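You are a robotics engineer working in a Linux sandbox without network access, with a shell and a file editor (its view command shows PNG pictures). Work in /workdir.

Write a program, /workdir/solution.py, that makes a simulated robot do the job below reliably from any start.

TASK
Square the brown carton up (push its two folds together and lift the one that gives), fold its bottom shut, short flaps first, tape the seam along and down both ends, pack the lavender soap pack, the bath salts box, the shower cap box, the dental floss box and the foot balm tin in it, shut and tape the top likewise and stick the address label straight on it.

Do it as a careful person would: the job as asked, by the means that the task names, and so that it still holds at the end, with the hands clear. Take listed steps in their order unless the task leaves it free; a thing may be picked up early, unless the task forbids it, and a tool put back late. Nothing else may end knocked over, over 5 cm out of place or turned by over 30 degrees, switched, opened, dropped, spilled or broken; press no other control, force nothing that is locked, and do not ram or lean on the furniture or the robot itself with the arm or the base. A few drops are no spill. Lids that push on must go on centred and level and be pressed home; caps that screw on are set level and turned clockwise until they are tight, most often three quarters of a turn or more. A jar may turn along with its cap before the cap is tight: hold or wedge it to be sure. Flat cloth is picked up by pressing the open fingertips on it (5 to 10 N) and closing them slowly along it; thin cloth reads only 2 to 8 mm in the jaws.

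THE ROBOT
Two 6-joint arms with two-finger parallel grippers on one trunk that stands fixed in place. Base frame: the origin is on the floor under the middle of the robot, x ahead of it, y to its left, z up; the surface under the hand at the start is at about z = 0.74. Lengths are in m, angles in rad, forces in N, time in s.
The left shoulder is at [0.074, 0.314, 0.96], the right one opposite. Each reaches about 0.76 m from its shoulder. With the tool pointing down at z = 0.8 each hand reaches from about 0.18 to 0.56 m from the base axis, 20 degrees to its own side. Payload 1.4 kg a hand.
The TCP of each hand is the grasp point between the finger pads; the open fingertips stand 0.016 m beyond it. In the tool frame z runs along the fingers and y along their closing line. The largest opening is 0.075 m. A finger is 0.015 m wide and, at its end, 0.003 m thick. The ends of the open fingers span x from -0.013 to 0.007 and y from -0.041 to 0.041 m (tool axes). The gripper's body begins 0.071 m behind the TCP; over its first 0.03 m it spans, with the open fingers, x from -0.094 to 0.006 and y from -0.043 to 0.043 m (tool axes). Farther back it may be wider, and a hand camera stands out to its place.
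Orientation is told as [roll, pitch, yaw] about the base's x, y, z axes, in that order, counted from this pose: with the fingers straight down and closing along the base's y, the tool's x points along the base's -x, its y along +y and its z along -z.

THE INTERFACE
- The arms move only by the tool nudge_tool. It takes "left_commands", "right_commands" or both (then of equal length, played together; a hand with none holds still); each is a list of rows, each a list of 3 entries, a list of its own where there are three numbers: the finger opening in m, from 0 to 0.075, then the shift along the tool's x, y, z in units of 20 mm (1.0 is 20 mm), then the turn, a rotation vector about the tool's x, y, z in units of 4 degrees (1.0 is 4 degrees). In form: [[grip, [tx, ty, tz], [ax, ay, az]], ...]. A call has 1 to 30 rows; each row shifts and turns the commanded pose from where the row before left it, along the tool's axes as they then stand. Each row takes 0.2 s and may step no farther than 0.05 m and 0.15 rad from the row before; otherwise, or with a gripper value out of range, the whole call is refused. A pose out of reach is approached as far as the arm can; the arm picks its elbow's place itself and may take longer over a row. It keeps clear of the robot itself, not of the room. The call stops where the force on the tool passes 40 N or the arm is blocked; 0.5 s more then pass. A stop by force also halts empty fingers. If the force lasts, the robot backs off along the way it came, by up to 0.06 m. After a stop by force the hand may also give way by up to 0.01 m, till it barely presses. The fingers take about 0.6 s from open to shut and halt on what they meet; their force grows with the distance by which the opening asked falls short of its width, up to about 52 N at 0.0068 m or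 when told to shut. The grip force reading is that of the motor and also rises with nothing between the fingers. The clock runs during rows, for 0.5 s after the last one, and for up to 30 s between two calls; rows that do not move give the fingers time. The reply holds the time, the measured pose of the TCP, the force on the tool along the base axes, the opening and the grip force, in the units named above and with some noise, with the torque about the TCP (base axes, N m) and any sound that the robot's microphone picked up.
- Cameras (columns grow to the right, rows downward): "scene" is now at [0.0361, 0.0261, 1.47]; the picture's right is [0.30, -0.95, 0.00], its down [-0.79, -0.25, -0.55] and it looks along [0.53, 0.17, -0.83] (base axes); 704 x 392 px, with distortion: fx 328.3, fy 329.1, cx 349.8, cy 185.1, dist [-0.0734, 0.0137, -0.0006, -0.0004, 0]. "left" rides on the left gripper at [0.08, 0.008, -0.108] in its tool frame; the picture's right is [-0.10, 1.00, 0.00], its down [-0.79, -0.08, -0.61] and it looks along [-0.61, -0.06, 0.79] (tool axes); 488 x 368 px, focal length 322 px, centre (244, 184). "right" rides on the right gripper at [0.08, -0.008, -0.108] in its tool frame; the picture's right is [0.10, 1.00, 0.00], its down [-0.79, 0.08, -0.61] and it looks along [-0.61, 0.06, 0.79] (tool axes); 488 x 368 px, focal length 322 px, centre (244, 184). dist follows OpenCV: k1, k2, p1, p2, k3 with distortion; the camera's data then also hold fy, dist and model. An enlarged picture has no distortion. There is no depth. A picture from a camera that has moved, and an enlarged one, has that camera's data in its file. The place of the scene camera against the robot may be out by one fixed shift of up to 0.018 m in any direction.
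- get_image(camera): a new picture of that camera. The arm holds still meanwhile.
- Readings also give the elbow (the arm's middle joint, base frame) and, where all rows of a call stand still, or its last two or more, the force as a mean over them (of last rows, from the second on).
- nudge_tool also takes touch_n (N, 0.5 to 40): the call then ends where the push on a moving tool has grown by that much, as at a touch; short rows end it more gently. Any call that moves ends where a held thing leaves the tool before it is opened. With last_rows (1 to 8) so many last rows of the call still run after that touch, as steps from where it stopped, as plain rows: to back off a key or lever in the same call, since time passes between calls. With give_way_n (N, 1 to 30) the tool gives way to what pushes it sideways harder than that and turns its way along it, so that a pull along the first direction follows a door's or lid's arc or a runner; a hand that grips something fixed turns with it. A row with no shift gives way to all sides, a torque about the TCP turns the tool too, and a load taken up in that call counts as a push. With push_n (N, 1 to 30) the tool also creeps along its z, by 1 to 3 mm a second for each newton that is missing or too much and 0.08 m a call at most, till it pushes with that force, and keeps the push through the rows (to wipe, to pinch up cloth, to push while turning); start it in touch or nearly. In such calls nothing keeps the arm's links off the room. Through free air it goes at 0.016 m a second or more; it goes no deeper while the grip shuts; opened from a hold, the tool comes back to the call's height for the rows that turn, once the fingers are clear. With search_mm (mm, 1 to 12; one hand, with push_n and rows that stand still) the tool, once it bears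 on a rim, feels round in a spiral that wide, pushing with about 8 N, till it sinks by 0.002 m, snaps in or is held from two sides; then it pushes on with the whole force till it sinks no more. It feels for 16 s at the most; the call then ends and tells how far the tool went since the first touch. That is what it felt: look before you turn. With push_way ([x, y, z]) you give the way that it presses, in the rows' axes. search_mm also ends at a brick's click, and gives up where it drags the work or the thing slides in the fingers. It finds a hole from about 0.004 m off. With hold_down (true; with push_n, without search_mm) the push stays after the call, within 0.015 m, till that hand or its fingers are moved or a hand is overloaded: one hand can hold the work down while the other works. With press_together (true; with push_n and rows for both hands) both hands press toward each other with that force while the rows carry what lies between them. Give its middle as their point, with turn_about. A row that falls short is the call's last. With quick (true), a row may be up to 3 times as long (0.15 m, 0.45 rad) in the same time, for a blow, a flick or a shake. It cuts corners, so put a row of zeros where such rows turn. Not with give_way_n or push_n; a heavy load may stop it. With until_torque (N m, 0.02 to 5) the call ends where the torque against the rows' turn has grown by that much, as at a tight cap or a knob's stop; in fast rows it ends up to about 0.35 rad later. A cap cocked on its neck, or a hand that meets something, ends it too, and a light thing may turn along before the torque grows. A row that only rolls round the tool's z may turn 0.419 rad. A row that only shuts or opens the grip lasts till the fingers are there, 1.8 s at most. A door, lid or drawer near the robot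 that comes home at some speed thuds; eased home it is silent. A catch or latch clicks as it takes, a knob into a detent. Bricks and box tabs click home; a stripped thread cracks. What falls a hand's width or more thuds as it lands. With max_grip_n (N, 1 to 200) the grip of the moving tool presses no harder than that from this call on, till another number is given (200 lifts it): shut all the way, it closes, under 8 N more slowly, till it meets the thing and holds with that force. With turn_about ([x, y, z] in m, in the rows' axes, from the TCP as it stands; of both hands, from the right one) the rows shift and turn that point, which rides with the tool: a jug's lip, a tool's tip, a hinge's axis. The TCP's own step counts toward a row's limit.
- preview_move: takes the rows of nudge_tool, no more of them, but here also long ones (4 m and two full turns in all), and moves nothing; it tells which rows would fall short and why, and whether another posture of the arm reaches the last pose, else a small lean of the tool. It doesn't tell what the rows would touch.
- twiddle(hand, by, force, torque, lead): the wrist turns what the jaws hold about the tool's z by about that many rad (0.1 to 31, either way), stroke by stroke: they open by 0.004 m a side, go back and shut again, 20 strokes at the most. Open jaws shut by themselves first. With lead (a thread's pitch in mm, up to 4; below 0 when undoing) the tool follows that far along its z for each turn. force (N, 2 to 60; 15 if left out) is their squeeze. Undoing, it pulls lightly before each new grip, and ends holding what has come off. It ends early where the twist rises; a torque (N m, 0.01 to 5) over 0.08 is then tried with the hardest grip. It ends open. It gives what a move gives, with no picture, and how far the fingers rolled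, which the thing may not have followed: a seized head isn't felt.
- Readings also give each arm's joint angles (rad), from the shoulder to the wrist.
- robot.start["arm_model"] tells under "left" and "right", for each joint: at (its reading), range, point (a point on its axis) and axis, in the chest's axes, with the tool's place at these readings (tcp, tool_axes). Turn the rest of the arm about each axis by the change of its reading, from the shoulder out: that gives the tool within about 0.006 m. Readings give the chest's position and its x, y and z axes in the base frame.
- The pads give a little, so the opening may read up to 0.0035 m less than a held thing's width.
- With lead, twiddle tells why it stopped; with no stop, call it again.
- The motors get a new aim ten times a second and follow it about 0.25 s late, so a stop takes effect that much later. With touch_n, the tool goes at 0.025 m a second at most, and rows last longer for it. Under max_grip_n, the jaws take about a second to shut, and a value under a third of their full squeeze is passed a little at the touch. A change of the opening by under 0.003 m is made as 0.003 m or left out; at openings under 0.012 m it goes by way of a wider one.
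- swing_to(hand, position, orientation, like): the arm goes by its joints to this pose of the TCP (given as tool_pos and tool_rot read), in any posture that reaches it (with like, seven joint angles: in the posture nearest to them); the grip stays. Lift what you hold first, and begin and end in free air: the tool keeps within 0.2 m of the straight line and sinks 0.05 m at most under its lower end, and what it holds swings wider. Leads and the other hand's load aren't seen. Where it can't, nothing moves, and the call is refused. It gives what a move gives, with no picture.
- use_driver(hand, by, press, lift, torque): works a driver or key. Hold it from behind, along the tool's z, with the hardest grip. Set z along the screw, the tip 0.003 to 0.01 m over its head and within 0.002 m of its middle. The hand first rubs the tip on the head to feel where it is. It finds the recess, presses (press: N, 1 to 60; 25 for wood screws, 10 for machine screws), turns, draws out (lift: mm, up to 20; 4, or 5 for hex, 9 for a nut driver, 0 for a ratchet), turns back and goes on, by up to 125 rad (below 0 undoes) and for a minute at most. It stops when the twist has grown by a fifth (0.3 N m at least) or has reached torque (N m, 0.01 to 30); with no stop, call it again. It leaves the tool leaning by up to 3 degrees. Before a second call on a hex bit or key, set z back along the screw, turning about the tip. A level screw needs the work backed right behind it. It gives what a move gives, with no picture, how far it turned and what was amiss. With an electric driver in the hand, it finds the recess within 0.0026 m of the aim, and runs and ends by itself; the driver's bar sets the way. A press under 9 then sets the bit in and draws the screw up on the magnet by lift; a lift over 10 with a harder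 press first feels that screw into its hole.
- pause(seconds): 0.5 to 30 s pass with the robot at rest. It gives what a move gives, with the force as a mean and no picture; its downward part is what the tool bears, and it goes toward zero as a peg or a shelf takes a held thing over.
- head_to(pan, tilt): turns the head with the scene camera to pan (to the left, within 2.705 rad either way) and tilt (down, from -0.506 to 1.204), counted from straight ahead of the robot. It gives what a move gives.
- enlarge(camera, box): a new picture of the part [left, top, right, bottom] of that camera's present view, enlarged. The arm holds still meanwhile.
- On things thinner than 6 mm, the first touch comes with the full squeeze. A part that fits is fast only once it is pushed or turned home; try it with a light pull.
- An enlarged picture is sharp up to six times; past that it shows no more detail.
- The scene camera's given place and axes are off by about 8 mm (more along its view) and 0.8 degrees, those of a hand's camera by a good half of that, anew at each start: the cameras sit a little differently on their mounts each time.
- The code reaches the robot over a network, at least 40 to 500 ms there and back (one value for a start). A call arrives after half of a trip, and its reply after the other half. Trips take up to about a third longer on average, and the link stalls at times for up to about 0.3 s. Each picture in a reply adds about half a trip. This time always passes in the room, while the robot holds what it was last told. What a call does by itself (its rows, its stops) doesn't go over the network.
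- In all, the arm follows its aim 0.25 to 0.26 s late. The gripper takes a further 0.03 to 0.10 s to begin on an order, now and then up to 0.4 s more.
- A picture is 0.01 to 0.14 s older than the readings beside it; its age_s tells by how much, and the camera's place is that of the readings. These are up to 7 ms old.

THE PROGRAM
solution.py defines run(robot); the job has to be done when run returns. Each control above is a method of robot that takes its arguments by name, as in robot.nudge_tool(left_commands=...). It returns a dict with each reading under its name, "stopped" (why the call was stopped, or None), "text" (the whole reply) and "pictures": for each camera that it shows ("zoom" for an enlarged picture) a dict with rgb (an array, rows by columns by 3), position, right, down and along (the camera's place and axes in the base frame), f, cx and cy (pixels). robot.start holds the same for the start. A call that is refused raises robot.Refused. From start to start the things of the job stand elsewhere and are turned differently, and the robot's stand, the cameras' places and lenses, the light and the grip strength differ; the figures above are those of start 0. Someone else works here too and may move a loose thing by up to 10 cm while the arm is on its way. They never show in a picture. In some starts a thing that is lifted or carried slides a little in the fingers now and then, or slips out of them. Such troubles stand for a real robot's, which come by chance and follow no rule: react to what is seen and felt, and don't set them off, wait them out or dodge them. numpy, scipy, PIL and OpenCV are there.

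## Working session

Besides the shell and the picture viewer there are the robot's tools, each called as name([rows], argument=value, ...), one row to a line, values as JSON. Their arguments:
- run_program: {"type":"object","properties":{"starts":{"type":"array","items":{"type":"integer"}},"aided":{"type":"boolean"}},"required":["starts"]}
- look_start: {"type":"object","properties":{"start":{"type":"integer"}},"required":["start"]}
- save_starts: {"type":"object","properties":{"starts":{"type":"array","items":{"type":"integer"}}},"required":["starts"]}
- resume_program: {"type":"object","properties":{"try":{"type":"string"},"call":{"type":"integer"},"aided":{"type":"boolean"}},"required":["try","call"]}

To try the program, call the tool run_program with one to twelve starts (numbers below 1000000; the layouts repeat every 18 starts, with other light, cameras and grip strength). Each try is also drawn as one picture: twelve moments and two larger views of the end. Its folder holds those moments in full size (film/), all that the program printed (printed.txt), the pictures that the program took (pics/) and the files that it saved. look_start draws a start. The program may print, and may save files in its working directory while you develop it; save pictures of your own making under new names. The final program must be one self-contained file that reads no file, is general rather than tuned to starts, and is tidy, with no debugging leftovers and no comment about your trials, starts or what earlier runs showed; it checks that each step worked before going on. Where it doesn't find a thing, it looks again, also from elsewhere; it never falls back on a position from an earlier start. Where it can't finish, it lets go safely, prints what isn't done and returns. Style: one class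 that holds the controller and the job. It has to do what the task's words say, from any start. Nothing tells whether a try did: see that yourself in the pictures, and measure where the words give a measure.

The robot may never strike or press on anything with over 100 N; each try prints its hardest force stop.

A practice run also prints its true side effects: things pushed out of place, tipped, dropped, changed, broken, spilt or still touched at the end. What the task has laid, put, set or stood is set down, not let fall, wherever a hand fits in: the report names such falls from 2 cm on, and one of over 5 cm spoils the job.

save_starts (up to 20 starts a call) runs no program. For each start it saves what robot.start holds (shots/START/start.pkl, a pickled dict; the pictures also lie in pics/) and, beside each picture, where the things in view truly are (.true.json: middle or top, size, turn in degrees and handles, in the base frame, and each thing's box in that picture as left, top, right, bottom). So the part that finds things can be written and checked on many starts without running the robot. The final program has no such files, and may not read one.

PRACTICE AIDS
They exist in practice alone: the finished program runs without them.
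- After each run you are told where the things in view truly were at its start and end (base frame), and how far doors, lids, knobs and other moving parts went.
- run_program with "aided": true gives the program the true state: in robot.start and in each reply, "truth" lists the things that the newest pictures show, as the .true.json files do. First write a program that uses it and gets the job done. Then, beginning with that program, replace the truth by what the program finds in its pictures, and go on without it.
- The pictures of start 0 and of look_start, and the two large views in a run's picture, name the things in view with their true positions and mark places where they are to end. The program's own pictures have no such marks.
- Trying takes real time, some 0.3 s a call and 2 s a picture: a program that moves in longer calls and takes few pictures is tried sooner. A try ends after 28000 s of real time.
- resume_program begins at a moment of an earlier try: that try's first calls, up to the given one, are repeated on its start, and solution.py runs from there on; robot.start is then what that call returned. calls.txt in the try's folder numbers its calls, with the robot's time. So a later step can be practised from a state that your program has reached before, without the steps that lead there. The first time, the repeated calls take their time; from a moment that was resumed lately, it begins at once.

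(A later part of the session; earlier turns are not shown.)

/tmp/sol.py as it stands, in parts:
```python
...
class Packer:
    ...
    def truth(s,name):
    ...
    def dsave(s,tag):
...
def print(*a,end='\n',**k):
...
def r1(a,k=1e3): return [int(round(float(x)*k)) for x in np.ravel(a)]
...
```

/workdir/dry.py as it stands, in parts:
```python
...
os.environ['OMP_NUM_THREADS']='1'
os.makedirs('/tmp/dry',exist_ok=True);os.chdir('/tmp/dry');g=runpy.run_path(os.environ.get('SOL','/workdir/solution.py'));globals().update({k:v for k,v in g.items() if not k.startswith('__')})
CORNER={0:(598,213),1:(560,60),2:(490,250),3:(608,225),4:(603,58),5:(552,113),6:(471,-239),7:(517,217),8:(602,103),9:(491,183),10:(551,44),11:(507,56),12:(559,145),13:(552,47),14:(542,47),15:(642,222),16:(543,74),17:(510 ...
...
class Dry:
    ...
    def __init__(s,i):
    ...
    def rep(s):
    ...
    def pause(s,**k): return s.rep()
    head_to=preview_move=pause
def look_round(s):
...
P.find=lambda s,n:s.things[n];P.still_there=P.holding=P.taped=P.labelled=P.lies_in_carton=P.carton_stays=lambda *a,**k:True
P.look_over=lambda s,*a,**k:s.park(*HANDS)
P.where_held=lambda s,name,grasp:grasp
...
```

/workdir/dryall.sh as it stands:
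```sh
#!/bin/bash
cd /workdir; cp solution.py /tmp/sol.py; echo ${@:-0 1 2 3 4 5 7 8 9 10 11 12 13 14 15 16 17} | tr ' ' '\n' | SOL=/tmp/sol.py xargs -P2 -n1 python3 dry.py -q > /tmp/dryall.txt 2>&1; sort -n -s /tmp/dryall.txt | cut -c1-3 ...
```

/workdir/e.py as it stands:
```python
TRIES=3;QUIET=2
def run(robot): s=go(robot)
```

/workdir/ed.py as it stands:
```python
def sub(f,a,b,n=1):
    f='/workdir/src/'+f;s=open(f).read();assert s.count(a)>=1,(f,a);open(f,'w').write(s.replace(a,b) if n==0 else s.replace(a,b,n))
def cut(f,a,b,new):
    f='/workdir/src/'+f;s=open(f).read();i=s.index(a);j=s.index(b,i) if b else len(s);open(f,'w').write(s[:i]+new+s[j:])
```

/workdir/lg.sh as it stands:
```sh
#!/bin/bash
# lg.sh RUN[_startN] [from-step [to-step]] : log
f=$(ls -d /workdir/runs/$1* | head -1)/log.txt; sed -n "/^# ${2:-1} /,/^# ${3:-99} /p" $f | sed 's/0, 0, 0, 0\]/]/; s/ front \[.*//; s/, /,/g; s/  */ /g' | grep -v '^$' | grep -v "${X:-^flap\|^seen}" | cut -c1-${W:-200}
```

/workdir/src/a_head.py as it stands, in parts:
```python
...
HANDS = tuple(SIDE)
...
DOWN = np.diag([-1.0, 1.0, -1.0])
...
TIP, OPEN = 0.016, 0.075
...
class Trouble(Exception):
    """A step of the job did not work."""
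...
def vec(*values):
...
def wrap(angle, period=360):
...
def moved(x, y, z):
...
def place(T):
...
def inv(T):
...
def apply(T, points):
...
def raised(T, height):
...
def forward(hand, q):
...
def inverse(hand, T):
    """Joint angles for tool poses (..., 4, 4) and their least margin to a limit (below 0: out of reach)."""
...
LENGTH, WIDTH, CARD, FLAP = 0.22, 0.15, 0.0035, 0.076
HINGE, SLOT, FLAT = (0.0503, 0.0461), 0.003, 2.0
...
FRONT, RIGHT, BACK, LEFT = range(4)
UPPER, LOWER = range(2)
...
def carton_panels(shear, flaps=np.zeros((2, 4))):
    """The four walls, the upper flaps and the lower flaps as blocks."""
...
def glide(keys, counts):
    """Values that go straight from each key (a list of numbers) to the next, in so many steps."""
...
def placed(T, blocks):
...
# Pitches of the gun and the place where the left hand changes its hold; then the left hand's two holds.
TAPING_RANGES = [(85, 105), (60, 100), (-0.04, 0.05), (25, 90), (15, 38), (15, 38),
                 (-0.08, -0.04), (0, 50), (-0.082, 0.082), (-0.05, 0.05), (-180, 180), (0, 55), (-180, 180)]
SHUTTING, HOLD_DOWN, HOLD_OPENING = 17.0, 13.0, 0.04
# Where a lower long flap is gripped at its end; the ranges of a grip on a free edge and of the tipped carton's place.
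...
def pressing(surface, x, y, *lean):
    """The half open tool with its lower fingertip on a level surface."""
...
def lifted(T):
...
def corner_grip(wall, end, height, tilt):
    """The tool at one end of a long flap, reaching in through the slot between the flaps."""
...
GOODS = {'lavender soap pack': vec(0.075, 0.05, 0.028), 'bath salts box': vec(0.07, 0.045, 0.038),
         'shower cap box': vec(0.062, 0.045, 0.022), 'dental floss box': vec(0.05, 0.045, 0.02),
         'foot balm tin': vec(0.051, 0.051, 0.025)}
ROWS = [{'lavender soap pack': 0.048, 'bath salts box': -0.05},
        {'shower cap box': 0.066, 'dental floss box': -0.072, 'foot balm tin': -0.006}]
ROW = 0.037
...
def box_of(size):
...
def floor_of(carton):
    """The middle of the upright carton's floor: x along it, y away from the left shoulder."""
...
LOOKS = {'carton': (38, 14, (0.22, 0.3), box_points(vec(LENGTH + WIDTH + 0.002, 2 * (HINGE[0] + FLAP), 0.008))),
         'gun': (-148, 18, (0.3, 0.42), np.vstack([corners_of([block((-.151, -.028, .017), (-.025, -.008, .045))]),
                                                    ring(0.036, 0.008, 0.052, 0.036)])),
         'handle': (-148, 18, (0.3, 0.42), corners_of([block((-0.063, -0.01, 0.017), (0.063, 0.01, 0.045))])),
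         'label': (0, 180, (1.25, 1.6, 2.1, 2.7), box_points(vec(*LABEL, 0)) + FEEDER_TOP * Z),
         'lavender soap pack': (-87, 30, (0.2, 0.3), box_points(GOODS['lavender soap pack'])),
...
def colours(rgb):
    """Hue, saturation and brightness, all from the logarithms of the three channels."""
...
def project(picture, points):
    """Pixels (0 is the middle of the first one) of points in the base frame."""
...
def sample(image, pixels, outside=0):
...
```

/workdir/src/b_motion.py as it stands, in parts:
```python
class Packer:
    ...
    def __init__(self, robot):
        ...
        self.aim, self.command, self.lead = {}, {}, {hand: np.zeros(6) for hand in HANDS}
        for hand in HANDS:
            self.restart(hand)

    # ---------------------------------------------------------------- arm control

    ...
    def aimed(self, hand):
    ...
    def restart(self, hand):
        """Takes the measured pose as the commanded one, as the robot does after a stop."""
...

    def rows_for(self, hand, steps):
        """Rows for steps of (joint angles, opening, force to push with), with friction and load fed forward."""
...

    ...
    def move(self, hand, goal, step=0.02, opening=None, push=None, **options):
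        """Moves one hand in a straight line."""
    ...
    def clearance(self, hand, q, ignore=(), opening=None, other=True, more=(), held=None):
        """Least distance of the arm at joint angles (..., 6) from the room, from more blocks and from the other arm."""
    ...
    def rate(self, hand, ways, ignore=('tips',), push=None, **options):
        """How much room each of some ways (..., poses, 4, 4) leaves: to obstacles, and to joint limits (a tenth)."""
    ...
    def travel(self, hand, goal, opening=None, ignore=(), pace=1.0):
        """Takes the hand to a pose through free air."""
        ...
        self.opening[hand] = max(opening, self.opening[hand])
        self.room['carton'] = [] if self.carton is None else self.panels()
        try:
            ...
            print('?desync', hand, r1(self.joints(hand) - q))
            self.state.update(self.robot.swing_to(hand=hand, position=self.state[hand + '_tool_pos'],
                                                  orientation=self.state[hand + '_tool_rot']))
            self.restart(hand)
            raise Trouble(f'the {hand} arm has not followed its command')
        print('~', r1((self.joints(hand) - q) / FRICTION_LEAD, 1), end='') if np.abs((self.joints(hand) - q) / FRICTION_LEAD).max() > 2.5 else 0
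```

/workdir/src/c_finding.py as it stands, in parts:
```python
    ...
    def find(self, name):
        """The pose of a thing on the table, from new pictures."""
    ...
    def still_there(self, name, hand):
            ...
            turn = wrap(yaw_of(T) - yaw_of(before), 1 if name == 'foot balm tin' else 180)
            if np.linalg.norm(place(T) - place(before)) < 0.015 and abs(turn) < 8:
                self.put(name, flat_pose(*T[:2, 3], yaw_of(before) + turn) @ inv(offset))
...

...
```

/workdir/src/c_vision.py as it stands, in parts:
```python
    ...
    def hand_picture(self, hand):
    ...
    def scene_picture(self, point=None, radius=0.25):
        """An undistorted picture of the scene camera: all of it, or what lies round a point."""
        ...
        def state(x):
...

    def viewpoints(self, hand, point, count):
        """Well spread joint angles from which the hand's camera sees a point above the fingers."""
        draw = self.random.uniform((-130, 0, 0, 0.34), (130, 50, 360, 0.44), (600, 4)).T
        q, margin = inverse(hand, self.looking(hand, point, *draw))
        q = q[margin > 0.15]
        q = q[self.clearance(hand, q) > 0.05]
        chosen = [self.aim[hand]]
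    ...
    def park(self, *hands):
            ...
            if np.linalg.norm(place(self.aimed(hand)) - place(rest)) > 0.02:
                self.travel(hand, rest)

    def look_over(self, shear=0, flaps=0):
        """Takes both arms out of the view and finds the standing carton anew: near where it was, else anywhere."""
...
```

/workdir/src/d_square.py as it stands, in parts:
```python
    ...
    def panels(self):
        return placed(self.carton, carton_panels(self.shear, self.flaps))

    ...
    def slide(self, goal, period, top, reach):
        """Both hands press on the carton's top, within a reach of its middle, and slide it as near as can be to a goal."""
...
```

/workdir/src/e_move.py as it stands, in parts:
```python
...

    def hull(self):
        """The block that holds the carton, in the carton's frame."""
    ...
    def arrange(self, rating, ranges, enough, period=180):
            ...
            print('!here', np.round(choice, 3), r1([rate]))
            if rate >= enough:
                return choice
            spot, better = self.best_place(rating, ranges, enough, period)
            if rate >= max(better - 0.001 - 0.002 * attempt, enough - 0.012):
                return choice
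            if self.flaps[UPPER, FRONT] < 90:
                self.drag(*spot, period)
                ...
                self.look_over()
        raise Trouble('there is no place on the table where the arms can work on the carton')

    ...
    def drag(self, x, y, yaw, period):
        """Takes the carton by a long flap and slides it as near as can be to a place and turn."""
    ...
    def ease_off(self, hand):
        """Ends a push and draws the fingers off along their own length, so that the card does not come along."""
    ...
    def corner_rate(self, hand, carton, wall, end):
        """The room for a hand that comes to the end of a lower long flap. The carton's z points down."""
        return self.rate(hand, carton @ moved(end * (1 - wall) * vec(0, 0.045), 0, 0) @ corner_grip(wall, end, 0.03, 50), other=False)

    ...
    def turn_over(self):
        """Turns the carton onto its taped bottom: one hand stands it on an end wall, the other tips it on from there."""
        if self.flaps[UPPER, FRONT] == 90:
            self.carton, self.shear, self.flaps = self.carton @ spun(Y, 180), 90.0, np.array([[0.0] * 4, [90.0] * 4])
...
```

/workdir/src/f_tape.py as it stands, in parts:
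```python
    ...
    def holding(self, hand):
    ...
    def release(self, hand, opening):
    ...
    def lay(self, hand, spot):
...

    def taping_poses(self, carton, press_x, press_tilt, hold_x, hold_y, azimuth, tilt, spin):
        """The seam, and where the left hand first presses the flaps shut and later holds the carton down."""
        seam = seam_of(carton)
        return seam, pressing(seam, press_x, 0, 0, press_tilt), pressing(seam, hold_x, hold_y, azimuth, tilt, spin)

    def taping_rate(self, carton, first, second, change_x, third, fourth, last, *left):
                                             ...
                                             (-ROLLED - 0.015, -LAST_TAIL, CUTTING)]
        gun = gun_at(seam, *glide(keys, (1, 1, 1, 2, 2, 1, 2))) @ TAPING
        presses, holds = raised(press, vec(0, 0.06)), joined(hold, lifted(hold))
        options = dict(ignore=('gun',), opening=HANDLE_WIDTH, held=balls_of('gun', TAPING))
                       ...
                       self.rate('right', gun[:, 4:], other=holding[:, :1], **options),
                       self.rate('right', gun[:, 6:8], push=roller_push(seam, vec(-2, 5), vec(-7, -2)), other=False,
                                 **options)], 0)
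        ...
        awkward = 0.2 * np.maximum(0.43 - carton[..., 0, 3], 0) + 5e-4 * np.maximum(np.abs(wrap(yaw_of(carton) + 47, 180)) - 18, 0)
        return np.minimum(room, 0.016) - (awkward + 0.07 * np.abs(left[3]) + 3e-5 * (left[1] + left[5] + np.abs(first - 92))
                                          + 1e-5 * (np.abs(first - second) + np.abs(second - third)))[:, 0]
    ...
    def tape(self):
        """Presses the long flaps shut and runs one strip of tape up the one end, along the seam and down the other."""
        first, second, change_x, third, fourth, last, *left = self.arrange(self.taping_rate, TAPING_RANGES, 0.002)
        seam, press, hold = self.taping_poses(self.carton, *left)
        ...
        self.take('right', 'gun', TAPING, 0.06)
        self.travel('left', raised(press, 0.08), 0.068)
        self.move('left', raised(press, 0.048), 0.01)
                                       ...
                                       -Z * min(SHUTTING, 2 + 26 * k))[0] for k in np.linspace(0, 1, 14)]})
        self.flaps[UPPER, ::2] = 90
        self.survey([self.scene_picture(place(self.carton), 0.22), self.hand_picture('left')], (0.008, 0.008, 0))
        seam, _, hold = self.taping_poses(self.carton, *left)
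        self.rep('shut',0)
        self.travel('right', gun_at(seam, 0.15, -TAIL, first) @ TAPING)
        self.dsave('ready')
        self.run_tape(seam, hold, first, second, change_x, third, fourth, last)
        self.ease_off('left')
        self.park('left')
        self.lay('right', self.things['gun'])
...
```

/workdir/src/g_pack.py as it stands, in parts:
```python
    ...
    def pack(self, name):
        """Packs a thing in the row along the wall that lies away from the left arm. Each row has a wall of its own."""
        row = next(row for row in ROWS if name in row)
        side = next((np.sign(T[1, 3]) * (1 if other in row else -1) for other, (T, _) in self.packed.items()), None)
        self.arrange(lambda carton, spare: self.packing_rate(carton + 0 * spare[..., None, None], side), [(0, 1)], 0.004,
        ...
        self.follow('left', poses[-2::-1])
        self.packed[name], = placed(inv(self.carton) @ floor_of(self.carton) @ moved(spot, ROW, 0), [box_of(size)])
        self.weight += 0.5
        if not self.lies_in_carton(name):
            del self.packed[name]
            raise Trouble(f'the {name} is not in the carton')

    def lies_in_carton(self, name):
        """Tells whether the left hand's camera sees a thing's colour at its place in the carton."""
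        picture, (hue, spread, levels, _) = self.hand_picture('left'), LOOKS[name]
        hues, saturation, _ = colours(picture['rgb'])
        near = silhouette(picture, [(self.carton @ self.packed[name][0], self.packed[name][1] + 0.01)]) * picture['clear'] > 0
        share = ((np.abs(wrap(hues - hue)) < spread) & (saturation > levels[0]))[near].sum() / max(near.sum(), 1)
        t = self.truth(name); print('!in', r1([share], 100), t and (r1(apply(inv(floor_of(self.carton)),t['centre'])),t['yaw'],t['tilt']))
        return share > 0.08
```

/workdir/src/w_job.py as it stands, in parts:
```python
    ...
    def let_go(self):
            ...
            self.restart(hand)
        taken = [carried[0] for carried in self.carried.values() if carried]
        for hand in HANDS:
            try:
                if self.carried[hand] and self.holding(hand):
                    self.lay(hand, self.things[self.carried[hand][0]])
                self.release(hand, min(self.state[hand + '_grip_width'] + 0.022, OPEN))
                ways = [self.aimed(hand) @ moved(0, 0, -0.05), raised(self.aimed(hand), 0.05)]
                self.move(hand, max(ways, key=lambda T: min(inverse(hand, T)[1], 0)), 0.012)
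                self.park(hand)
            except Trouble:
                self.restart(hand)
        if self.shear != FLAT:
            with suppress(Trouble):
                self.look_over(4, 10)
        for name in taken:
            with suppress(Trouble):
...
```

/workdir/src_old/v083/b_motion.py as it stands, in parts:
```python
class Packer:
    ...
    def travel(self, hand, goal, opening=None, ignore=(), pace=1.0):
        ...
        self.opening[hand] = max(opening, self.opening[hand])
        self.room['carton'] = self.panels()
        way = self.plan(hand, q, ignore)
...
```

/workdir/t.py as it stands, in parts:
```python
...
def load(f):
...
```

```bash
cd /workdir
cat > /tmp/p.py <<'E'
import sys;sys.path.insert(0,'/workdir')
from ed import *
sub('b_motion.py',"    def rows_for(",'''    def synchronise(self, hand):
        """Tells the robot the commanded pose outright, since rows only add to it. The hand has to be in free air."""
        T = self.command[hand]
        angles = Rotation.from_matrix(T[:3, :3] @ DOWN).as_euler('xyz')
        self.state.update(self.robot.swing_to(hand=hand, position=place(T).tolist(), orientation=angles.tolist(),
                                              like=self.state[hand + '_joint angles']))

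    def rows_for(''')
cut('b_motion.py',"            self.state.update(self.robot.swing_to(hand=hand, position=self.state","            raise Trouble(f'the {hand} arm has not","""            self.restart(hand)
            self.synchronise(hand)
""")
sub('c_vision.py',"                self.travel(hand, rest)\n","                self.travel(hand, rest)\n                self.synchronise(hand)\n")
sub('c_vision.py',"def viewpoints(self, hand, point, count):","def viewpoints(self, hand, point, count, tilt=50):")
sub('c_vision.py',"(130, 50, 360, 0.44)","(130, tilt, 360, 0.44)")
sub('c_vision.py',"q = q[self.clearance(hand, q) > 0.05]","q = q[self.clearance(hand, q, more=self.panels()) > 0.05]")
sub('d_square.py',"        return placed(self.carton, carton_panels(self.shear, self.flaps))","        return [] if self.carton is None else placed(self.carton, carton_panels(self.shear, self.flaps))")
sub('b_motion.py',"self.room['carton'] = [] if self.carton is None else self.panels()","self.room['carton'] = self.panels()")
sub('c_finding.py',"< 0.015 and abs(turn) < 8","< 0.03 and abs(turn) < 12")
cut('g_pack.py',"        self.packed[name], = placed(inv(self.carton)",None,'''        if not self.lies_in_carton(name):
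            self.find(name)
            raise Trouble(f'the {name} is not in the carton')

    def views_inside(self):
        self.park(*HANDS)
        yield self.scene_picture(place(self.carton), 0.18)
        for q in self.viewpoints('left', place(self.carton), 3, 20):
            self.travel('left', forward('left', q))
            yield self.hand_picture('left')

    def lies_in_carton(self, name):
        """Looks for a thing's colour on the carton's floor, and notes the thing as packed where it shows."""
        floor, (hue, spread, levels, _) = floor_of(self.carton), LOOKS[name]
        points = vec(np.arange(-0.11, 0.11, 0.002)[:, None], np.arange(-0.074, 0.075, 0.002), GOODS[name][2])
        for picture in self.views_inside():
            hues, saturation, _ = colours(picture['rgb'])
            alike = (np.abs(wrap(hues - hue)) < spread) * (saturation > levels[1]) * picture['clear']
            seen = sample(alike, project(picture, apply(floor, points))) > 0.9
            t = self.truth(name); print('!in', picture['hand'], seen.sum(), seen.any() and r1(points[seen].mean(0)), t and (r1(apply(inv(floor),t['centre'])),t['yaw'],t['tilt']))
            if seen.sum() > 100:
                spot = floor @ moved(*points[seen].mean(0)[:2], 0)
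                self.packed[name], = placed(inv(self.carton) @ spot, [box_of(GOODS[name])])
                self.weight += 0.5
                return True
        return False
''')
sub('g_pack.py',"        row = next(row for row in ROWS if name in row)\n","        if name in self.packed:\n            return\n        row = next(row for row in ROWS if name in row)\n")
cut('w_job.py',"        for hand in HANDS:\n            self.restart(hand)\n","        if self.shear != FLAT","""        taken = [carried[0] for carried in self.carried.values() if carried]
        for hand in HANDS:
            with suppress(Trouble, self.robot.Refused):
                if self.carried[hand] and self.holding(hand):
                    self.lay(hand, self.things[self.carried[hand][0]])
                self.release(hand, min(self.state[hand + '_grip_width'] + 0.022, OPEN))
                if self.clearance(hand, self.aim[hand], more=self.panels()) < 0.02:
                    ways = [self.aimed(hand) @ moved(0, 0, -0.05), raised(self.aimed(hand), 0.05)]
                    self.move(hand, max(ways, key=lambda T: min(inverse(hand, T)[1], 0)), 0.012)
                self.park(hand)
""")
sub('w_job.py',"""            with suppress(Trouble):
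                self.find(name)""","""            with suppress(Trouble):
                if name not in GOODS or not self.lies_in_carton(name):
                    self.find(name)""")
# taping
cut('a_head.py',"TAPING_RANGES = ","SHUTTING","""TAPING_RANGES = [(85, 105), (65, 100), (-0.01, 0.05), (60, 90), (22, 38), (22, 38),
                 (-0.08, -0.04), (15, 50), (-0.082, 0.04), (-110, 30), (20, 55), (40, 220)]
""")
sub('f_tape.py',"hold_x, hold_y, azimuth","hold_x, azimuth")
sub('f_tape.py',"pressing(seam, hold_x, hold_y,","pressing(seam, hold_x, 0.052,") if 'hold_y' in open('/workdir/src/f_tape.py').read() else sub('f_tape.py',"pressing(seam, hold_x, azimuth","pressing(seam, hold_x, 0.052, azimuth")
sub('f_tape.py',"glide(keys, (1, 1, 1, 2, 2, 1, 2))","glide(keys, (1, 1, 1, 2, 3, 1, 2))")
sub('f_tape.py',"gun[:, 6:8], push","gun[:, 7:9], push")
sub('f_tape.py',"raised(press, vec(0, 0.06))","raised(press, vec(0, 0.07))")
sub('f_tape.py',"raised(press, 0.08), 0.068","raised(press, 0.07), 0.068")
sub('f_tape.py',"awkward + 0.07 * np.abs(left[3]) + 3e-5 * (left[1] + left[5] +","awkward + 3e-5 * (left[1] + left[4] +")
sub('f_tape.py',"TAPING_RANGES, 0.002)","TAPING_RANGES, 0.005)")
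sub('f_tape.py',"        self.flaps[UPPER, ::2] = 90\n","        rest, self.flaps[UPPER, ::2] = self.flaps[UPPER, ::2].clip(50), 90\n")
sub('f_tape.py',"        self.rep('shut',0)\n","        self.flaps[UPPER, ::2] = rest\n        self.rep('shut',0)\n")
sub('f_tape.py',"""        self.ease_off('left')
        self.travel('left', lifted(hold)""","""        self.flaps[UPPER, ::2] = 90
        self.ease_off('left')
        self.travel('left', lifted(hold)""")
sub('f_tape.py',"        self.dsave('ready')\n","")
sub('e_move.py',"""            if rate >= enough:
                return choice
""","""            if rate >= enough or self.is_shut() and not self.packed:
                return choice
""")
cut('e_move.py',"            if self.flaps[UPPER, FRONT] < 90:","        raise Trouble('there is no place","""            if self.is_shut():
                self.slide(spot, period, 2 * HINGE[0] + CARD, (0.095, 0.055))
                self.look_over()
            else:
                self.drag(*spot, period)
""")
sub('e_move.py',"if self.flaps[UPPER, FRONT] == 90:","if self.is_shut():")
sub('e_move.py',"    def hull(self):","    def is_shut(self):\n        return self.flaps[UPPER, ::2].min() > 75\n\n    def hull(self):")
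E
python3 /tmp/p.py; grep -n "0.052" src/f_tape.py; python3 - <<'E'
s=open('/workdir/dry.py').read()
s=s.replace("head_to=preview_move=pause","head_to=preview_move=swing_to=pause")
s=s.replace("P.look_over=","def lic(s,n):\n    sp=next(r[n] for r in ROWS if n in r);s.packed[n],=placed(inv(s.carton)@floor_of(s.carton)@moved(sp,ROW,0),[box_of(GOODS[n])]);s.park(*HANDS);return True\nP.lies_in_carton=lic\nP.look_over=")
open('/workdir/dry.py','w').write(s)
E
cat > savelay.py <<'E'
import glob,pickle,re,sys
for d in sorted(glob.glob('/workdir/runs/*_start*')):
    if int(d.split('/')[-1][:3])<91: continue
    try: s=pickle.load(open(d+'/s1.pkl','rb'))
    except Exception: continue
    pickle.dump({'table':s['table'],'things':{**s['things'],'carton':s['carton']}},open('/workdir/lay/%d.pkl'%(int(d.split('start')[1])%18),'wb'))
E
python3 savelay.py; ./mk.sh e.py; timeout 570 ./dryall.sh 5 2 3 7 12 17 0 9; for i in 5 2 3 7 12 17 0 9; do for st in 6 16; do sed -n "/^# $st /,/^# $((st+1)) /p" /tmp/dry/$i.txt | grep '!here' | tail -1 | sed 's/.*!here//; s/  */ /g'; done; done
```

```text
81:        return seam, pressing(seam, press_x, 0, 0, press_tilt), pressing(seam, hold_x, 0.052, azimuth, tilt, spin)
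0 calls 418 cpu 100 drags 8 gaps 1 
2 calls 443 cpu 95 drags 9 gaps 3 
3 calls 415 cpu 76 drags 8 gaps 5 
5 calls 433 cpu 95 drags 8 gaps 3 
7 calls 416 cpu 78 drags 8 gaps 1 
9 calls 437 cpu 87 drags 7 gaps 2 
12 calls 418 cpu 82 drags 9 gaps 1 
17 calls 434 cpu 104 drags 8 gaps 11 
 [ 91.458 89.094 0.048 90. 23.665 27.458 -0.078 28.593 -0.056 -75.555 35.465 129.999] [4]
 [ 92.388 93.628 0.046 86.119 34.942 35.402 -0.075 27.373 -0.039 -54.337 53.388 94.788] [13]
 [ 91.852 90.37 0.046 87.713 36.816 36.093 -0.079 15. -0.067 -81.942 36.167 143.148] [4]
 [ 92. 89.788 0.048 90. 35.724 38. -0.058 16.988 -0.08 -55.21 50.309 133.399] [8]
 [ 91.956 90.118 0.033 85.569 26.409 36.049 -0.078 19.671 -0.048 -53.053 30.727 77.246] [4]
 [ 91.187 90.523 0.044 88.752 33.113 35.921 -0.051 22.734 -0.064 -63.093 48.984 134.597] [14]
 [ 92.123 89.519 0.044 86.695 37.366 37.715 -0.08 15. -0.042 -65.073 24.803 86.43 ] [4]
 [ 92.212 80.482 0.048 73.211 22.583 33.031 -0.075 33.794 -0.073 -53.652 46.006 175.629] [10]
 [ 90.331 89.431 0.045 87.831 36.124 38. -0.074 20.273 -0.039 -68.988 29.068 102.611] [3]
 [ 92.92 92.519 0.05 87.485 34.802 37.881 -0.04 27.955 -0.082 -52.468 55. 133.572] [12]
 [ 91.162 89.785 0.045 88.644 37.074 35.911 -0.073 19.296 -0.039 -69.048 20.235 87.445] [-4]
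 [ 88.021 77.811 0.05 88.114 34.307 36.776 -0.044 27.946 -0.082 -53.118 54.227 134.366] [9]
 [ 91.622 90.086 0.045 88.737 33.304 33.642 -0.078 17.648 -0.054 -62.424 34.027 101.064] [4]
 [ 90.933 87.743 0.047 85.842 36.87 36.756 -0.077 18.816 -0.04 -57.299 50.353 99.625] [14]
 [ 91.985 90.308 0.018 88.664 33.161 33.363 -0.08 31.255 -0.075 -54.865 36.79 189.343] [3]
 [ 86.826 90.295 0.05 81.789 29.203 33.584 -0.064 45.865 -0.073 -61.171 41.86 180.676] [11]
```

```bash
cd /workdir && python3 - <<'E'
from ed import *
sub('e_move.py',"        return self.rate(hand, carton @ moved(end * (1 - wall) * vec(0, 0.045), 0, 0) @ corner_grip(wall, end, 0.03, 50), other=False)","""        poses = carton @ moved(end * (1 - wall) * vec(0, 0.045), 0, 0) @ corner_grip(wall, end, 0.03, 50)
        return self.rate(hand, poses, ('table',), other=False)""")
E
./mk.sh e.py; timeout 570 ./dryall.sh 5 2 17 12; for i in 5 2 12 17; do for st in 6; do sed -n "/^# $st /,/^# $((st+2)) /p" /tmp/dry/$i.txt | grep '!here\|!end' | tail -2 | sed 's/.*!here//; s/  */ /g'; done; done; grep -h cmdgap /tmp/dry/{5,2,17,12,3}.txt | sed 's/.*!cmdgap//' | tr '\n' ';'
```

```text
2 calls 426 cpu 64 drags 7 gaps 0 
5 calls 424 cpu 64 drags 8 gaps 0 
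12 calls 418 cpu 64 drags 9 gaps 2 
17 calls 202 cpu 82 drags 5 gaps 1 ? step 7 the left hand cannot reach that far turn_over:1759 hold_down:1721 travel:852 ? step 7 the left hand cannot reach that far turn_over:1759 hold_down:1721 travel:852 ? step 7 the left hand cannot reach that far turn_over:1759 hold_down:1721 travel:852 
 [ 92.34 95.762 0.044 90. 33.404 37.314 -0.078 30.586 -0.065 -67.196 47.143 143.466] [14]
!end [6] right 2 -1 [ 0.03 49.07 0.36 -0.16 -44.51 -0.01 -0.81 -19.97 0.42 -0.03 -66.23]
 [ 91.782 91.453 0.044 88.22 37.656 38. -0.068 17.683 0.009 -66.148 40.563 119.795] [9]
!end [6] right 0 -1 [ 0.03 49.07 0.32 -0.18 -43.3 0.03 0.76 -22.76 0.45 0.01 120. ]
 [ 90.703 86.487 0.048 84.831 35.916 35.752 -0.068 39.777 -0.041 -59.862 48.823 104.057] [13]
!end [6] right 2 -1 [ 0.03 49.06 0.33 -0.26 -62.39 -0.04 -0.56 -30.82 0.42 0.01 -56.28]
!end [6] right 0 -1 [ 0.03 49.06 0.33 -0.22 -46.6 -0.06 -0.7 -35.12 0.36 -0.1 -69.42]
!end [6] right 0 -1 [ 0.03 49.06 0.33 -0.15 -61.83 -0.04 0.5 61.95 0.36 -0.09 -87.3 ]
 [420, 138, 7] square_up 1432; [12, 377, 47] roll 1906; [10, 419, 60] roll 1906; [12, 412, 154] ease_off 1706; [206, 138, 6] travel 866; [105, 153, 6] travel 866; [89, 154, 6] press_on 1700; [59, 164, 6] press_on 1701;
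```

run_program(starts=[0,5], aided=true)

```text
start 0: the program ran to its end; ended at 764 s after 382 calls; force stops 0; side effects: pc carton back bottom is still touched; pc carton front bottom is still touched; pc gun is still touched; picture: runs/096_start0/film.png
truly, at the start (base frame, m): lavender soap pack middle [0.359, 0.228, 0.754], turned 113.0 degrees; brown carton inside top [0.49, 0.038, 0.818], turned -108.0 degrees; bath salts box middle [0.518, 0.205, 0.759], turned 156.0 degrees; shower cap box middle [0.473, 0.339, 0.751], turned -20.0 degrees; dental floss box middle [0.552, 0.435, 0.75], turned 173.0 degrees; foot balm tin middle [0.433, 0.469, 0.752], turned 113.0 degrees; brown carton back bottom flap middle [0.401, -0.091, 0.751], turned to 0.0 degrees (shut 90.0, open 0.0); brown carton front bottom flap middle [0.447, 0.051, 0.742], turned to 0.0 degrees (shut 90.0, open 0.0); brown carton back wall middle [0.486, -0.119, 0.751], turned to 178.0 degrees (shut 90.0, open 0.0); brown carton left bottom flap middle [0.462, 0.084, 0.748], turned to 0.0 degrees (shut 90.0, open 0.0); brown carton left wall middle [0.543, 0.057, 0.748], turned to 2.0 degrees (shut 90.0, open 0.0); brown carton back top flap middle [0.57, -0.146, 0.751], turned to 0.0 degrees (shut 90.0, open 0.0); wall lamp plug middle [0.598, 0.612, 1.122], turned -90.0 degrees; brown carton front top flap middle [0.616, -0.004, 0.742], turned to 0.0 degrees (shut 90.0, open 0.0); blue tape gun middle [0.476, -0.358, 0.769], turned 10.0 degrees; brown carton left top flap middle [0.624, 0.031, 0.748], turned to 0.0 degrees (shut 90.0, open 0.0)
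truly, at the end (base frame, m): brown carton middle [0.438, 0.293, 0.866], turned 122.0 degrees; lavender soap pack middle [0.303, 0.386, 0.754], turned 122.0 degrees; brown carton inside top [0.373, 0.253, 0.911], turned 122.0 degrees; foot balm tin middle [0.433, 0.469, 0.752], turned 113.0 degrees; address label middle [0.709, -0.209, 0.815], turned -85.0 degrees; brown carton right bottom flap middle [0.333, 0.315, 0.91], turned to 95.2 degrees (shut 90.0, open 0.0); blue tape gun middle [0.41, 0.199, 1.074], turned 8.0 degrees; brown carton back bottom flap middle [0.34, 0.232, 0.917], turned to 90.5 degrees (shut 90.0, open 0.0); brown carton front bottom flap middle [0.406, 0.273, 0.917], turned to 90.7 degrees (shut 90.0, open 0.0); brown carton right wall middle [0.313, 0.347, 0.866], turned to 89.7 degrees (shut 90.0, open 0.0); brown carton back wall middle [0.307, 0.212, 0.866], turned to 90.3 degrees (shut 90.0, open 0.0); brown carton back top flap middle [0.307, 0.212, 0.778], turned to -0.2 degrees (shut 90.0, open 0.0); brown carton left wall middle [0.432, 0.158, 0.866], turned to 89.7 degrees (shut 90.0, open 0.0); brown carton left top flap middle [0.432, 0.158, 0.782], turned to -0.5 degrees (shut 90.0, open 0.0); wall lamp plug middle [0.598, 0.612, 1.122], turned -90.0 degrees; wall lamp cord middle [0.595, 0.545, 1.343]
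truly, parts that move: brown carton back bottom flap turns from 90 (shut) to 0 (open) degrees: 0 at the start, -79.8 to 90.5 on the way, 90.5 at the end; brown carton front bottom flap turns from 90 (shut) to 0 (open) degrees: 0 at the start, -11.6 to 90.7 on the way, 90.7 at the end; brown carton back wall turns from 90 (shut) to 0 (open) degrees: 178 at the start, 45 to 178 on the way, 90.3 at the end; brown carton left bottom flap turns from 90 (shut) to 0 (open) degrees: 0 at the start, -1.3 to 157 on the way, 95.7 at the end; brown carton left wall turns from 90 (shut) to 0 (open) degrees: 2 at the start, 2 to 135 on the way, 89.7 at the end; brown carton back top flap turns from 90 (shut) to 0 (open) degrees: 0 at the start, -0.2 to 0.9 on the way, -0.2 at the end; brown carton front top flap turns from 90 (shut) to 0 (open) degrees: 0 at the start, -0.4 to 1.7 on the way, 1.1 at the end; brown carton left top flap turns from 90 (shut) to 0 (open) degrees: 0 at the start, -0.5 to 0 on the way, -0.5 at the end
? step 5 there is no place on the table where the arms can work on the carton crease:1537 arrange:1598
?desync left [0, -14, 16, -148, -71, -94]
? step 6 the left arm has not followed its command tape:1939 run_tape:1968 travel:871
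?look again 0.030846738253114646
? step 6 the left hand cannot reach that far tape:1939 run_tape:1968 travel:852
? step 6 the left hand cannot reach that far tape:1939 run_tape:1968 travel:852

start 5: the program ran to its end; ended at 632 s after 325 calls; force stops 0; side effects: pc gun is still touched; picture: runs/096_start5/film.png
truly, at the start (base frame, m): lavender soap pack middle [0.336, 0.112, 0.754], turned -93.0 degrees; brown carton inside top [0.309, -0.075, 0.818], turned -93.0 degrees; bath salts box middle [0.435, 0.38, 0.759], turned 28.0 degrees; shower cap box middle [0.503, 0.182, 0.751], turned -86.0 degrees; dental floss box middle [0.486, 0.281, 0.75], turned 60.0 degrees; foot balm tin middle [0.368, 0.215, 0.752], turned -22.0 degrees; brown carton front bottom flap middle [0.265, -0.073, 0.742], turned to 0.0 degrees (shut 90.0, open 0.0); brown carton back wall middle [0.345, -0.228, 0.751], turned to 178.0 degrees (shut 90.0, open 0.0); brown carton left wall middle [0.355, -0.043, 0.748], turned to 2.0 degrees (shut 90.0, open 0.0); brown carton left bottom flap middle [0.27, -0.038, 0.748], turned to 0.0 degrees (shut 90.0, open 0.0); brown carton back bottom flap middle [0.257, -0.223, 0.751], turned to 0.0 degrees (shut 90.0, open 0.0); brown carton front top flap middle [0.442, -0.083, 0.742], turned to 0.0 degrees (shut 90.0, open 0.0); brown carton left top flap middle [0.44, -0.047, 0.748], turned to 0.0 degrees (shut 90.0, open 0.0); brown carton back top flap middle [0.434, -0.232, 0.751], turned to 0.0 degrees (shut 90.0, open 0.0); wall lamp plug middle [0.548, 0.512, 1.122], turned -90.0 degrees; blue tape gun middle [0.504, -0.464, 0.769], turned -10.0 degrees
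truly, at the end (base frame, m): brown carton middle [0.402, -0.131, 0.866], turned -104.0 degrees; lavender soap pack middle [0.336, 0.112, 0.754], turned -93.0 degrees; brown carton inside top [0.477, -0.149, 0.911], turned -104.0 degrees; bath salts box middle [0.435, 0.38, 0.759], turned 28.0 degrees; shower cap box middle [0.503, 0.182, 0.751], turned -86.0 degrees; dental floss box middle [0.486, 0.281, 0.75], turned 60.0 degrees; foot balm tin middle [0.368, 0.215, 0.752], turned -22.0 degrees; address label middle [0.694, -0.202, 0.815], turned -69.0 degrees; blue tape gun middle [0.42, -0.537, 0.841], turned 22.0 degrees; brown carton right wall middle [0.45, -0.26, 0.866], turned to 88.3 degrees (shut 90.0, open 0.0); brown carton right top flap middle [0.45, -0.259, 0.781], turned to 0.8 degrees (shut 90.0, open 0.0); wall lamp plug middle [0.548, 0.512, 1.122], turned -90.0 degrees; brown carton right bottom flap middle [0.46, -0.223, 0.911], turned to 93.0 degrees (shut 90.0, open 0.0); brown carton back wall middle [0.551, -0.171, 0.866], turned to 91.7 degrees (shut 90.0, open 0.0); brown carton back bottom flap middle [0.523, -0.165, 0.943], turned to 47.5 degrees (shut 90.0, open 0.0); brown carton front top flap middle [0.405, -0.132, 0.778], turned to 4.6 degrees (shut 90.0, open 0.0)
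truly, parts that move: brown carton front bottom flap turns from 90 (shut) to 0 (open) degrees: 0 at the start, -12.3 to 78.6 on the way, 35.1 at the end; brown carton back wall turns from 90 (shut) to 0 (open) degrees: 178 at the start, 45 to 178 on the way, 91.7 at the end; brown carton left wall turns from 90 (shut) to 0 (open) degrees: 2 at the start, 2 to 135 on the way, 87.9 at the end; brown carton left bottom flap turns from 90 (shut) to 0 (open) degrees: 0 at the start, -0.5 to 155.1 on the way, 95.5 at the end; brown carton back bottom flap turns from 90 (shut) to 0 (open) degrees: 0 at the start, -84.9 to 90.4 on the way, 47.5 at the end; brown carton front top flap turns from 90 (shut) to 0 (open) degrees: 0 at the start, 0 to 4.6 on the way, 4.6 at the end; brown carton left top flap turns from 90 (shut) to 0 (open) degrees: 0 at the start, -0.5 to 0 on the way, -0.5 at the end; brown carton back top flap turns from 90 (shut) to 0 (open) degrees: 0 at the start, -1.4 to 0.4 on the way, -0.1 at the end
? step 2 the flap is not between the fingers square_up:1434 check_flap:1615
? step 6 the tape gun does not get round the corner tape:1939 run_tape:1973 round_corner:1921
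?look again 0.029095704006620576
? step 6 the left hand cannot reach that far tape:1929 travel:852
? step 6 the left hand cannot reach that far tape:1929 travel:852
```

```bash
cd /workdir && W=170 ./lg.sh 096_start0 3 7 | grep -v '^\[\|^held' | head -48
```

```text
# 3 folding the short flaps of the bottom t=183 cpu=11
!here [52. 21.442 52. 19.077] [-408]
!there [ 0.43 -0.13 -102.88 55.465 22.278 52. 23.419] [11]
!drag [69,-1181,76,72] right 0 [37,433,-146,433,-132] [1,25,72]
!survey [432,-131,866] [-103,87] [-3,0,-32,0,] [96]
!here [62.499 23.463 56.038 15.748] [12]
MOVED brown carton [2,-4,0,3,0] sweep:1491 fold_short_flaps:1500
!survey [434,-132,866] [-100,87] [-3,93,-33,93,] [99]
# 4 folding the front flap of the bottom t=255 cpu=18
!here [ 0.001 -0.664 70. 60.864] [0]
!there [ 0.449 -0.138 -83.954 -0.085 -0.781 65.797 76.478] [5]
!drag [78,-869,77,-100] left 0 [-18,438,-134,449,-141] [0,38,17]
!survey [446,-143,866] [-84,87] [-2,93,-35,93,] [99]
!here [-0.085 -0.91 64.443 76.592] [5]
MOVED brown carton [4,-4,-2,1,0] crease:1549
!survey [448,-143,866] [-83,87] [41,93,-35,93,] [100]
# 5 folding the back flap of the bottom t=313 cpu=24
!here [ 0.085 1. 70. 78. ] [-3]
!there [ 0.496 -0.093 -122.233 -0.083 -0.519 66.591 76.057] [4]
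!drag [56,-453,-311,-1244] left 0 [-1,443,-126,496,-94] [-1,65,-3]
!survey [496,-93,866] [-86,87] [41,93,-33,93,] [94]
!here [ 0.068 -1. -67.811 78. ] [-50]
!there [ 0.505 -0.085 -117.929 -0.085 -0.541 67.574 76.173] [4]
!drag [55,-569,-238,-1330] left 0 [-4,426,-94,501,-90] [0,65,-2]
!survey [504,-92,866] [-87,87] [39,93,-31,93,] [95]
!here [ 0.072 -1. -70. 78. ] [-54]
!there [ 0.52 -0.097 -118.961 -0.085 -0.773 70. 76.31 ] [4]
!drag [54,-674,-174,-1232] left 0 [1,463,-128,507,-95] [0,65,-1]
!survey [509,-99,866] [-87,87] [39,93,-31,93,] [95]
!here [ 0.08 -0.664 -70. 78. ] [-57]
!there [ 0.477 -0.055 -117.053 -0.085 -0.507 67.216 76.335] [4]
!drag [62,-672,-248,-1313] left 0 [24,500,-89,470,-56] [-1,65,-7]
!survey [472,-54,866] [-92,87] [38,93,-30,93,] [96]
!here [ 0.072 0.774 -70. 78. ] [-39]
!there [ 0.477 -0.054 -115.622 -0.085 -0.995 70. 75.755] [4]
!drag [63,-669,75,-503] right 0 [-55,489,-58,478,-53] [1,62,-20]
~ [0,1,-3,3,1,-1]flap l[-465,-240,133]F[0,0,-1]w23.6 r[-59,-48,86]F[0,0,0]w3.1 BBF=-35.6 C[401,-36,866]y-95t90 FBF=38.5 LBF=94.9 RBF=93.9 
MOVED brown carton [-1,2,-4,0,-1] grip:715 leave_flap:1618 drag:1655
MOVED brown carton [3,-13,0,3,0] travel:866 park:1201 look_over:1206
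!survey [480,-55,866] [-113,88] [37,93,-31,93,] [95]
? step 5 there is no place on the table where the arms can work on the carton crease:1537 arrange:1598
!survey [480,-55,866] [-113,88] [37,93,-32,92,] [94]
!here [-0.085 -0.566 67.52 76.378] [5]
~ [0,-1,2,-3,0,2]flap l[-347,-397,133]F[0,0,-1]w45.6 r[87,101,88]F[-1,0,0]w2.5 BBF=-32.9 C[418,-19,867]y-113t90 FBF=38.9 LBF=94.8 RBF=93.9 
MOVED brown carton [-4,0,0,-1,0] crease:1549
!survey [475,-55,866] [-113,88] [36,93,43,92,] [98]
# 6 taping the bottom t=482 cpu=55
!here [ 91.999 90.624 0.011 90. 38. 37.569 -0.062 15. 0.028 -21.072 20. 182.876] [-244]
```

```bash
cd /workdir && W=200 X='^seen' ./lg.sh 096_start5 2 3 | head -30; W=700 ./lg.sh 096_start5 6 | head -12
```

```text
# 2 squaring the carton up t=89 cpu=7
found carton s [333,-165,-95] [-16,-12,-2] 8
!survey [334,-162,746] [-95,2] [0,0,0,0,] [100]
!slide [ 0.45 -0.14 5.44 -0. -0. -0.14 -0.03 10.97 0. -25.01 0.14 0.01 116.07 0.62 41.72] [10]
found carton s [440,-144,-93] [-13,-15,-1] 8
!survey [440,-142,746] [-94,2] [0,0,0,0,] [100]
!pinch [-10] [1,30,49,108]
roll l[-548,254,227]F[0,-1,0]w0.0 r[67,24,83]F[0,15,0]w63.4 C[457,-54,746]y-92t2 
!survey [443,-141,746] [-94,2] [0,0,-22,0,] [96]
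up l[-545,254,232]F[0,-1,0]w0.0 r[63,57,92]F[-1,-1,0]w75.0 C[460,-53,742]y-92t0 
!plan [-28,75,376,-86,405,-111] [1,1] [0,36,25,-148,49,89,-55,-5,19,-8] [24]
flap l[-545,254,231]F[0,-1,0]w0.0 r[103,43,77]F[0,0,0]w0.0 C[463,-48,742]y-89t0 
? step 2 the flap is not between the fingers square_up:1434 check_flap:1615
found carton s [451,-138,-91] [-14,-15,-2] 9
!survey [451,-136,746] [-91,2] [0,0,0,0,] [100]
!pinch [-10] [0,30,47,105]
roll l[-549,254,215]F[0,-1,0]w22.0 r[65,26,80]F[0,15,-1]w70.6 BBF=-45.8 C[463,-48,746]y-90t2 
!survey [450,-137,746] [-92,2] [0,0,-20,0,] [100]
up l[-549,254,218]F[0,-1,0]w22.0 r[62,56,89]F[-1,-1,0]w75.0 BBF=-20.5 C[463,-48,742]y-90t0 
!plan [-25,75,359,-110,415,-146] [1,1] [0,37,25,-149,57,86,-54,-21,17,4] [24]
flap l[-548,254,218]F[0,-1,0]w22.0 r[100,49,70]F[0,2,0]w2.8 BBF=-46.7 C[473,-45,751]y-88t4 
bent l[-548,254,218]F[0,-1,0]w22.0 r[101,47,56]F[1,7,-2]w2.8 BBF=-84.9 C[461,-46,746]y-87t2 
!survey [366,-112,848] [-149,2] [0,0,-50,0,] [99,87]
tilt l[26,-8,162]F[0,0,-2]w45.0 r[104,39,85]F[0,0,-1]w2.6 BBF=-50 C[441,-58,849]y-147t55 RW=3.3 
!grip right [-29,4,27] [-1,-4]
flap l[-2,-6,97]F[0,0,-2]w2.6 r[104,39,86]F[0,0,-1]w2.6 BBF=-50 C[441,-59,850]y-147t56 
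140 l[138,-67,89]F[-3,-3,-2]w2.8 r[-25,58,103]F[4,2,1]w2.8 BBF=-34.2 C[410,-55,873]y142t77 FBF=-3.6 LW=135 RW=135 
99 l[87,-93,103]F[3,-1,0]w2.6 r[22,85,108]F[-1,1,4]w2.6 BBF=-22.9 C[464,-62,869]y143t87 FBF=-12.3 LW=97.4 RW=97.4 
!survey [406,-140,866] [137,92] [0,0,-37,0,] [99]
# 3 folding the short flaps of the bottom t=241 cpu=17
# 6 taping the bottom t=402 cpu=30
!here [ 92.001 90.983 0.032 89.96 38. 37.841 -0.076 15. 0.016 -56.38 20. 60.881] [-347]
!there [ 0.436 -0.192 144.415 88.833 75.066 0.037 85.869 33.463 36.394 -0.076 34.544 -0.044 -56.324 54.621 96.304] [12]
!drag [55,-1329,68,76] right 2 [79,445,-132,434,-193] [0,65,-91]
~ [-3,0,-1,0,-1,-2]!survey [439,-196,866] [-35,87] [39,93,38,93,] [95]
!here [ 92.155 73.369 0.05 81.316 28.308 37.295 -0.058 39.257 -0.039 -59.13 51.773 101.449] [13]
found gun r [398,-547,20] [-26,-12,-3] 29
MOVED brown carton [2,4,-1,0,2] tape:1930
MOVED brown carton [-33,6,-3,-8,-6] tape:1931
!survey [427,-188,866] [-42,87] [90,93,90,93,] [50,43]
shut l[-64,-30,53]F[-4,-3,19]w38.2 r[216,-323,-42]F[0,1,-1]w21.8 BBF=39.4 C[381,-236,863]y-41t84 FBF=77 LBF=93.5 RBF=93.1 
[ 138 -1 -59 t 2 1 1 ][ 128 1 -51 t 3 2 6 ][ 115 -2 -52 t 2 1 7 ][ 110 -1 -51 t 2 2 8 ][ 109 -1 -50 t 1 3 9 ][ 108 -1 -50 t 1 4 9 ][ 108 2 -42 t 1 4 9 ][ 106 0 -36 t 1 3 9 ][ 107 -1 -27 t 0 3 10 ][ 109 -1 -17 t 0 4 11 ][ 110 1 -16 t 0 4 9 ][ 109 1 -9 t 0 4 9 ][ 110 -1 -9 t 0 3 7 ][ 110 0 -3 t 0 4 7 ][ 110 0 -3 t 0 4 7 ][ 110 1 1 t 0 4 8 ][ 102 1 12 t 0 4 10 ][ 103 1 13 t 0 4 10 ][ 93 3 16 t 0 3 10 ][ 93 2 15 t 0 2 10 ]MOVED brown carton [-3,-4,-1,0,0] roll:1906 round_corner:1920 run_tape:1963
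```

```bash
cd /workdir
W=420 ./lg.sh 096_start0 6 | sed -n '3,22p' | sed 's/\[ [-0-9 ]* t [-0-9 a-z,]*\]//g'; sed -n '1966,1969p' runs/096_start0/solution.py 2>/dev/null | cut -c1-120; ls runs/096_start0/ | head -20
```

```text
!there [ 0.478 -0.09 -34.536 92.703 85.921 0.041 85.503 32.861 33.169 -0.071 40.763 -0.053 -65.138 49.695 131.379] [12]
!drag [-795,41,75,57] right 0 [61,486,-83,479,-88] [0,64,-101]
MOVED brown carton [-4,2,1,-1,0] grip:715 take_flap:1606 drag:1651
MOVED brown carton [0,0,-4,-1,-1] grip:715 leave_flap:1618 drag:1655
!survey [477,-90,866] [146,87] [36,93,42,92,] [96]
!here [ 91.565 92.225 0.04 90. 27.099 29.559 -0.072 25.412 -0.063 -71.838 46.423 154.813] [14]
found gun r [418,-483,-122] [-11,-6,-1] 31
MOVED brown carton [3,4,0,0,-2] tape:1930
MOVED brown carton [-5,1,1,-5,2] tape:1931
!survey [474,-77,866] [144,87] [90,93,90,92,] [50,51]
shut l[73,20,55]F[2,1,19]w38.4 r[-172,328,-43]F[0,1,-2]w22.0 BBF=80.5 C[530,-20,867]y141t90 FBF=44 LBF=94.7 RBF=93.8 
MOVED brown carton [-11,8,0,0,0] roll:1906 run_tape:1960 tape:1939
[ 102 -1 
MOVED brown carton [-1,-1,-5,0,-2] roll:1906 run_tape:1964 tape:1939
MOVED brown carton [-10,9,3,4,1] roll:1906 run_tape:1965 tape:1939
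!cmdgap [-1,562,138] ease_off 1706
MOVED brown carton [20,122,12,-10,-2] travel:866 run_tape:1968 tape:1939
?desync left [0,-14,16,-148,-71,-94]
? step 6 the left arm has not followed its command tape:1939 run_tape:1968 travel:871
MOVED brown carton [-3,2,-15,0,1] grip:715 release:1814 let_go:2189
        self.flaps[UPPER, ::2] = 90
        self.ease_off('left')
        self.travel('left', lifted(hold), HOLD_OPENING)
        self.press_on('left', hold)
calls.txt
film
film.png
log.txt
pics
printed.txt
s1.pkl
s2.pkl
s3.pkl
s4.pkl
s5.pkl
s6.pkl
solution.py
```

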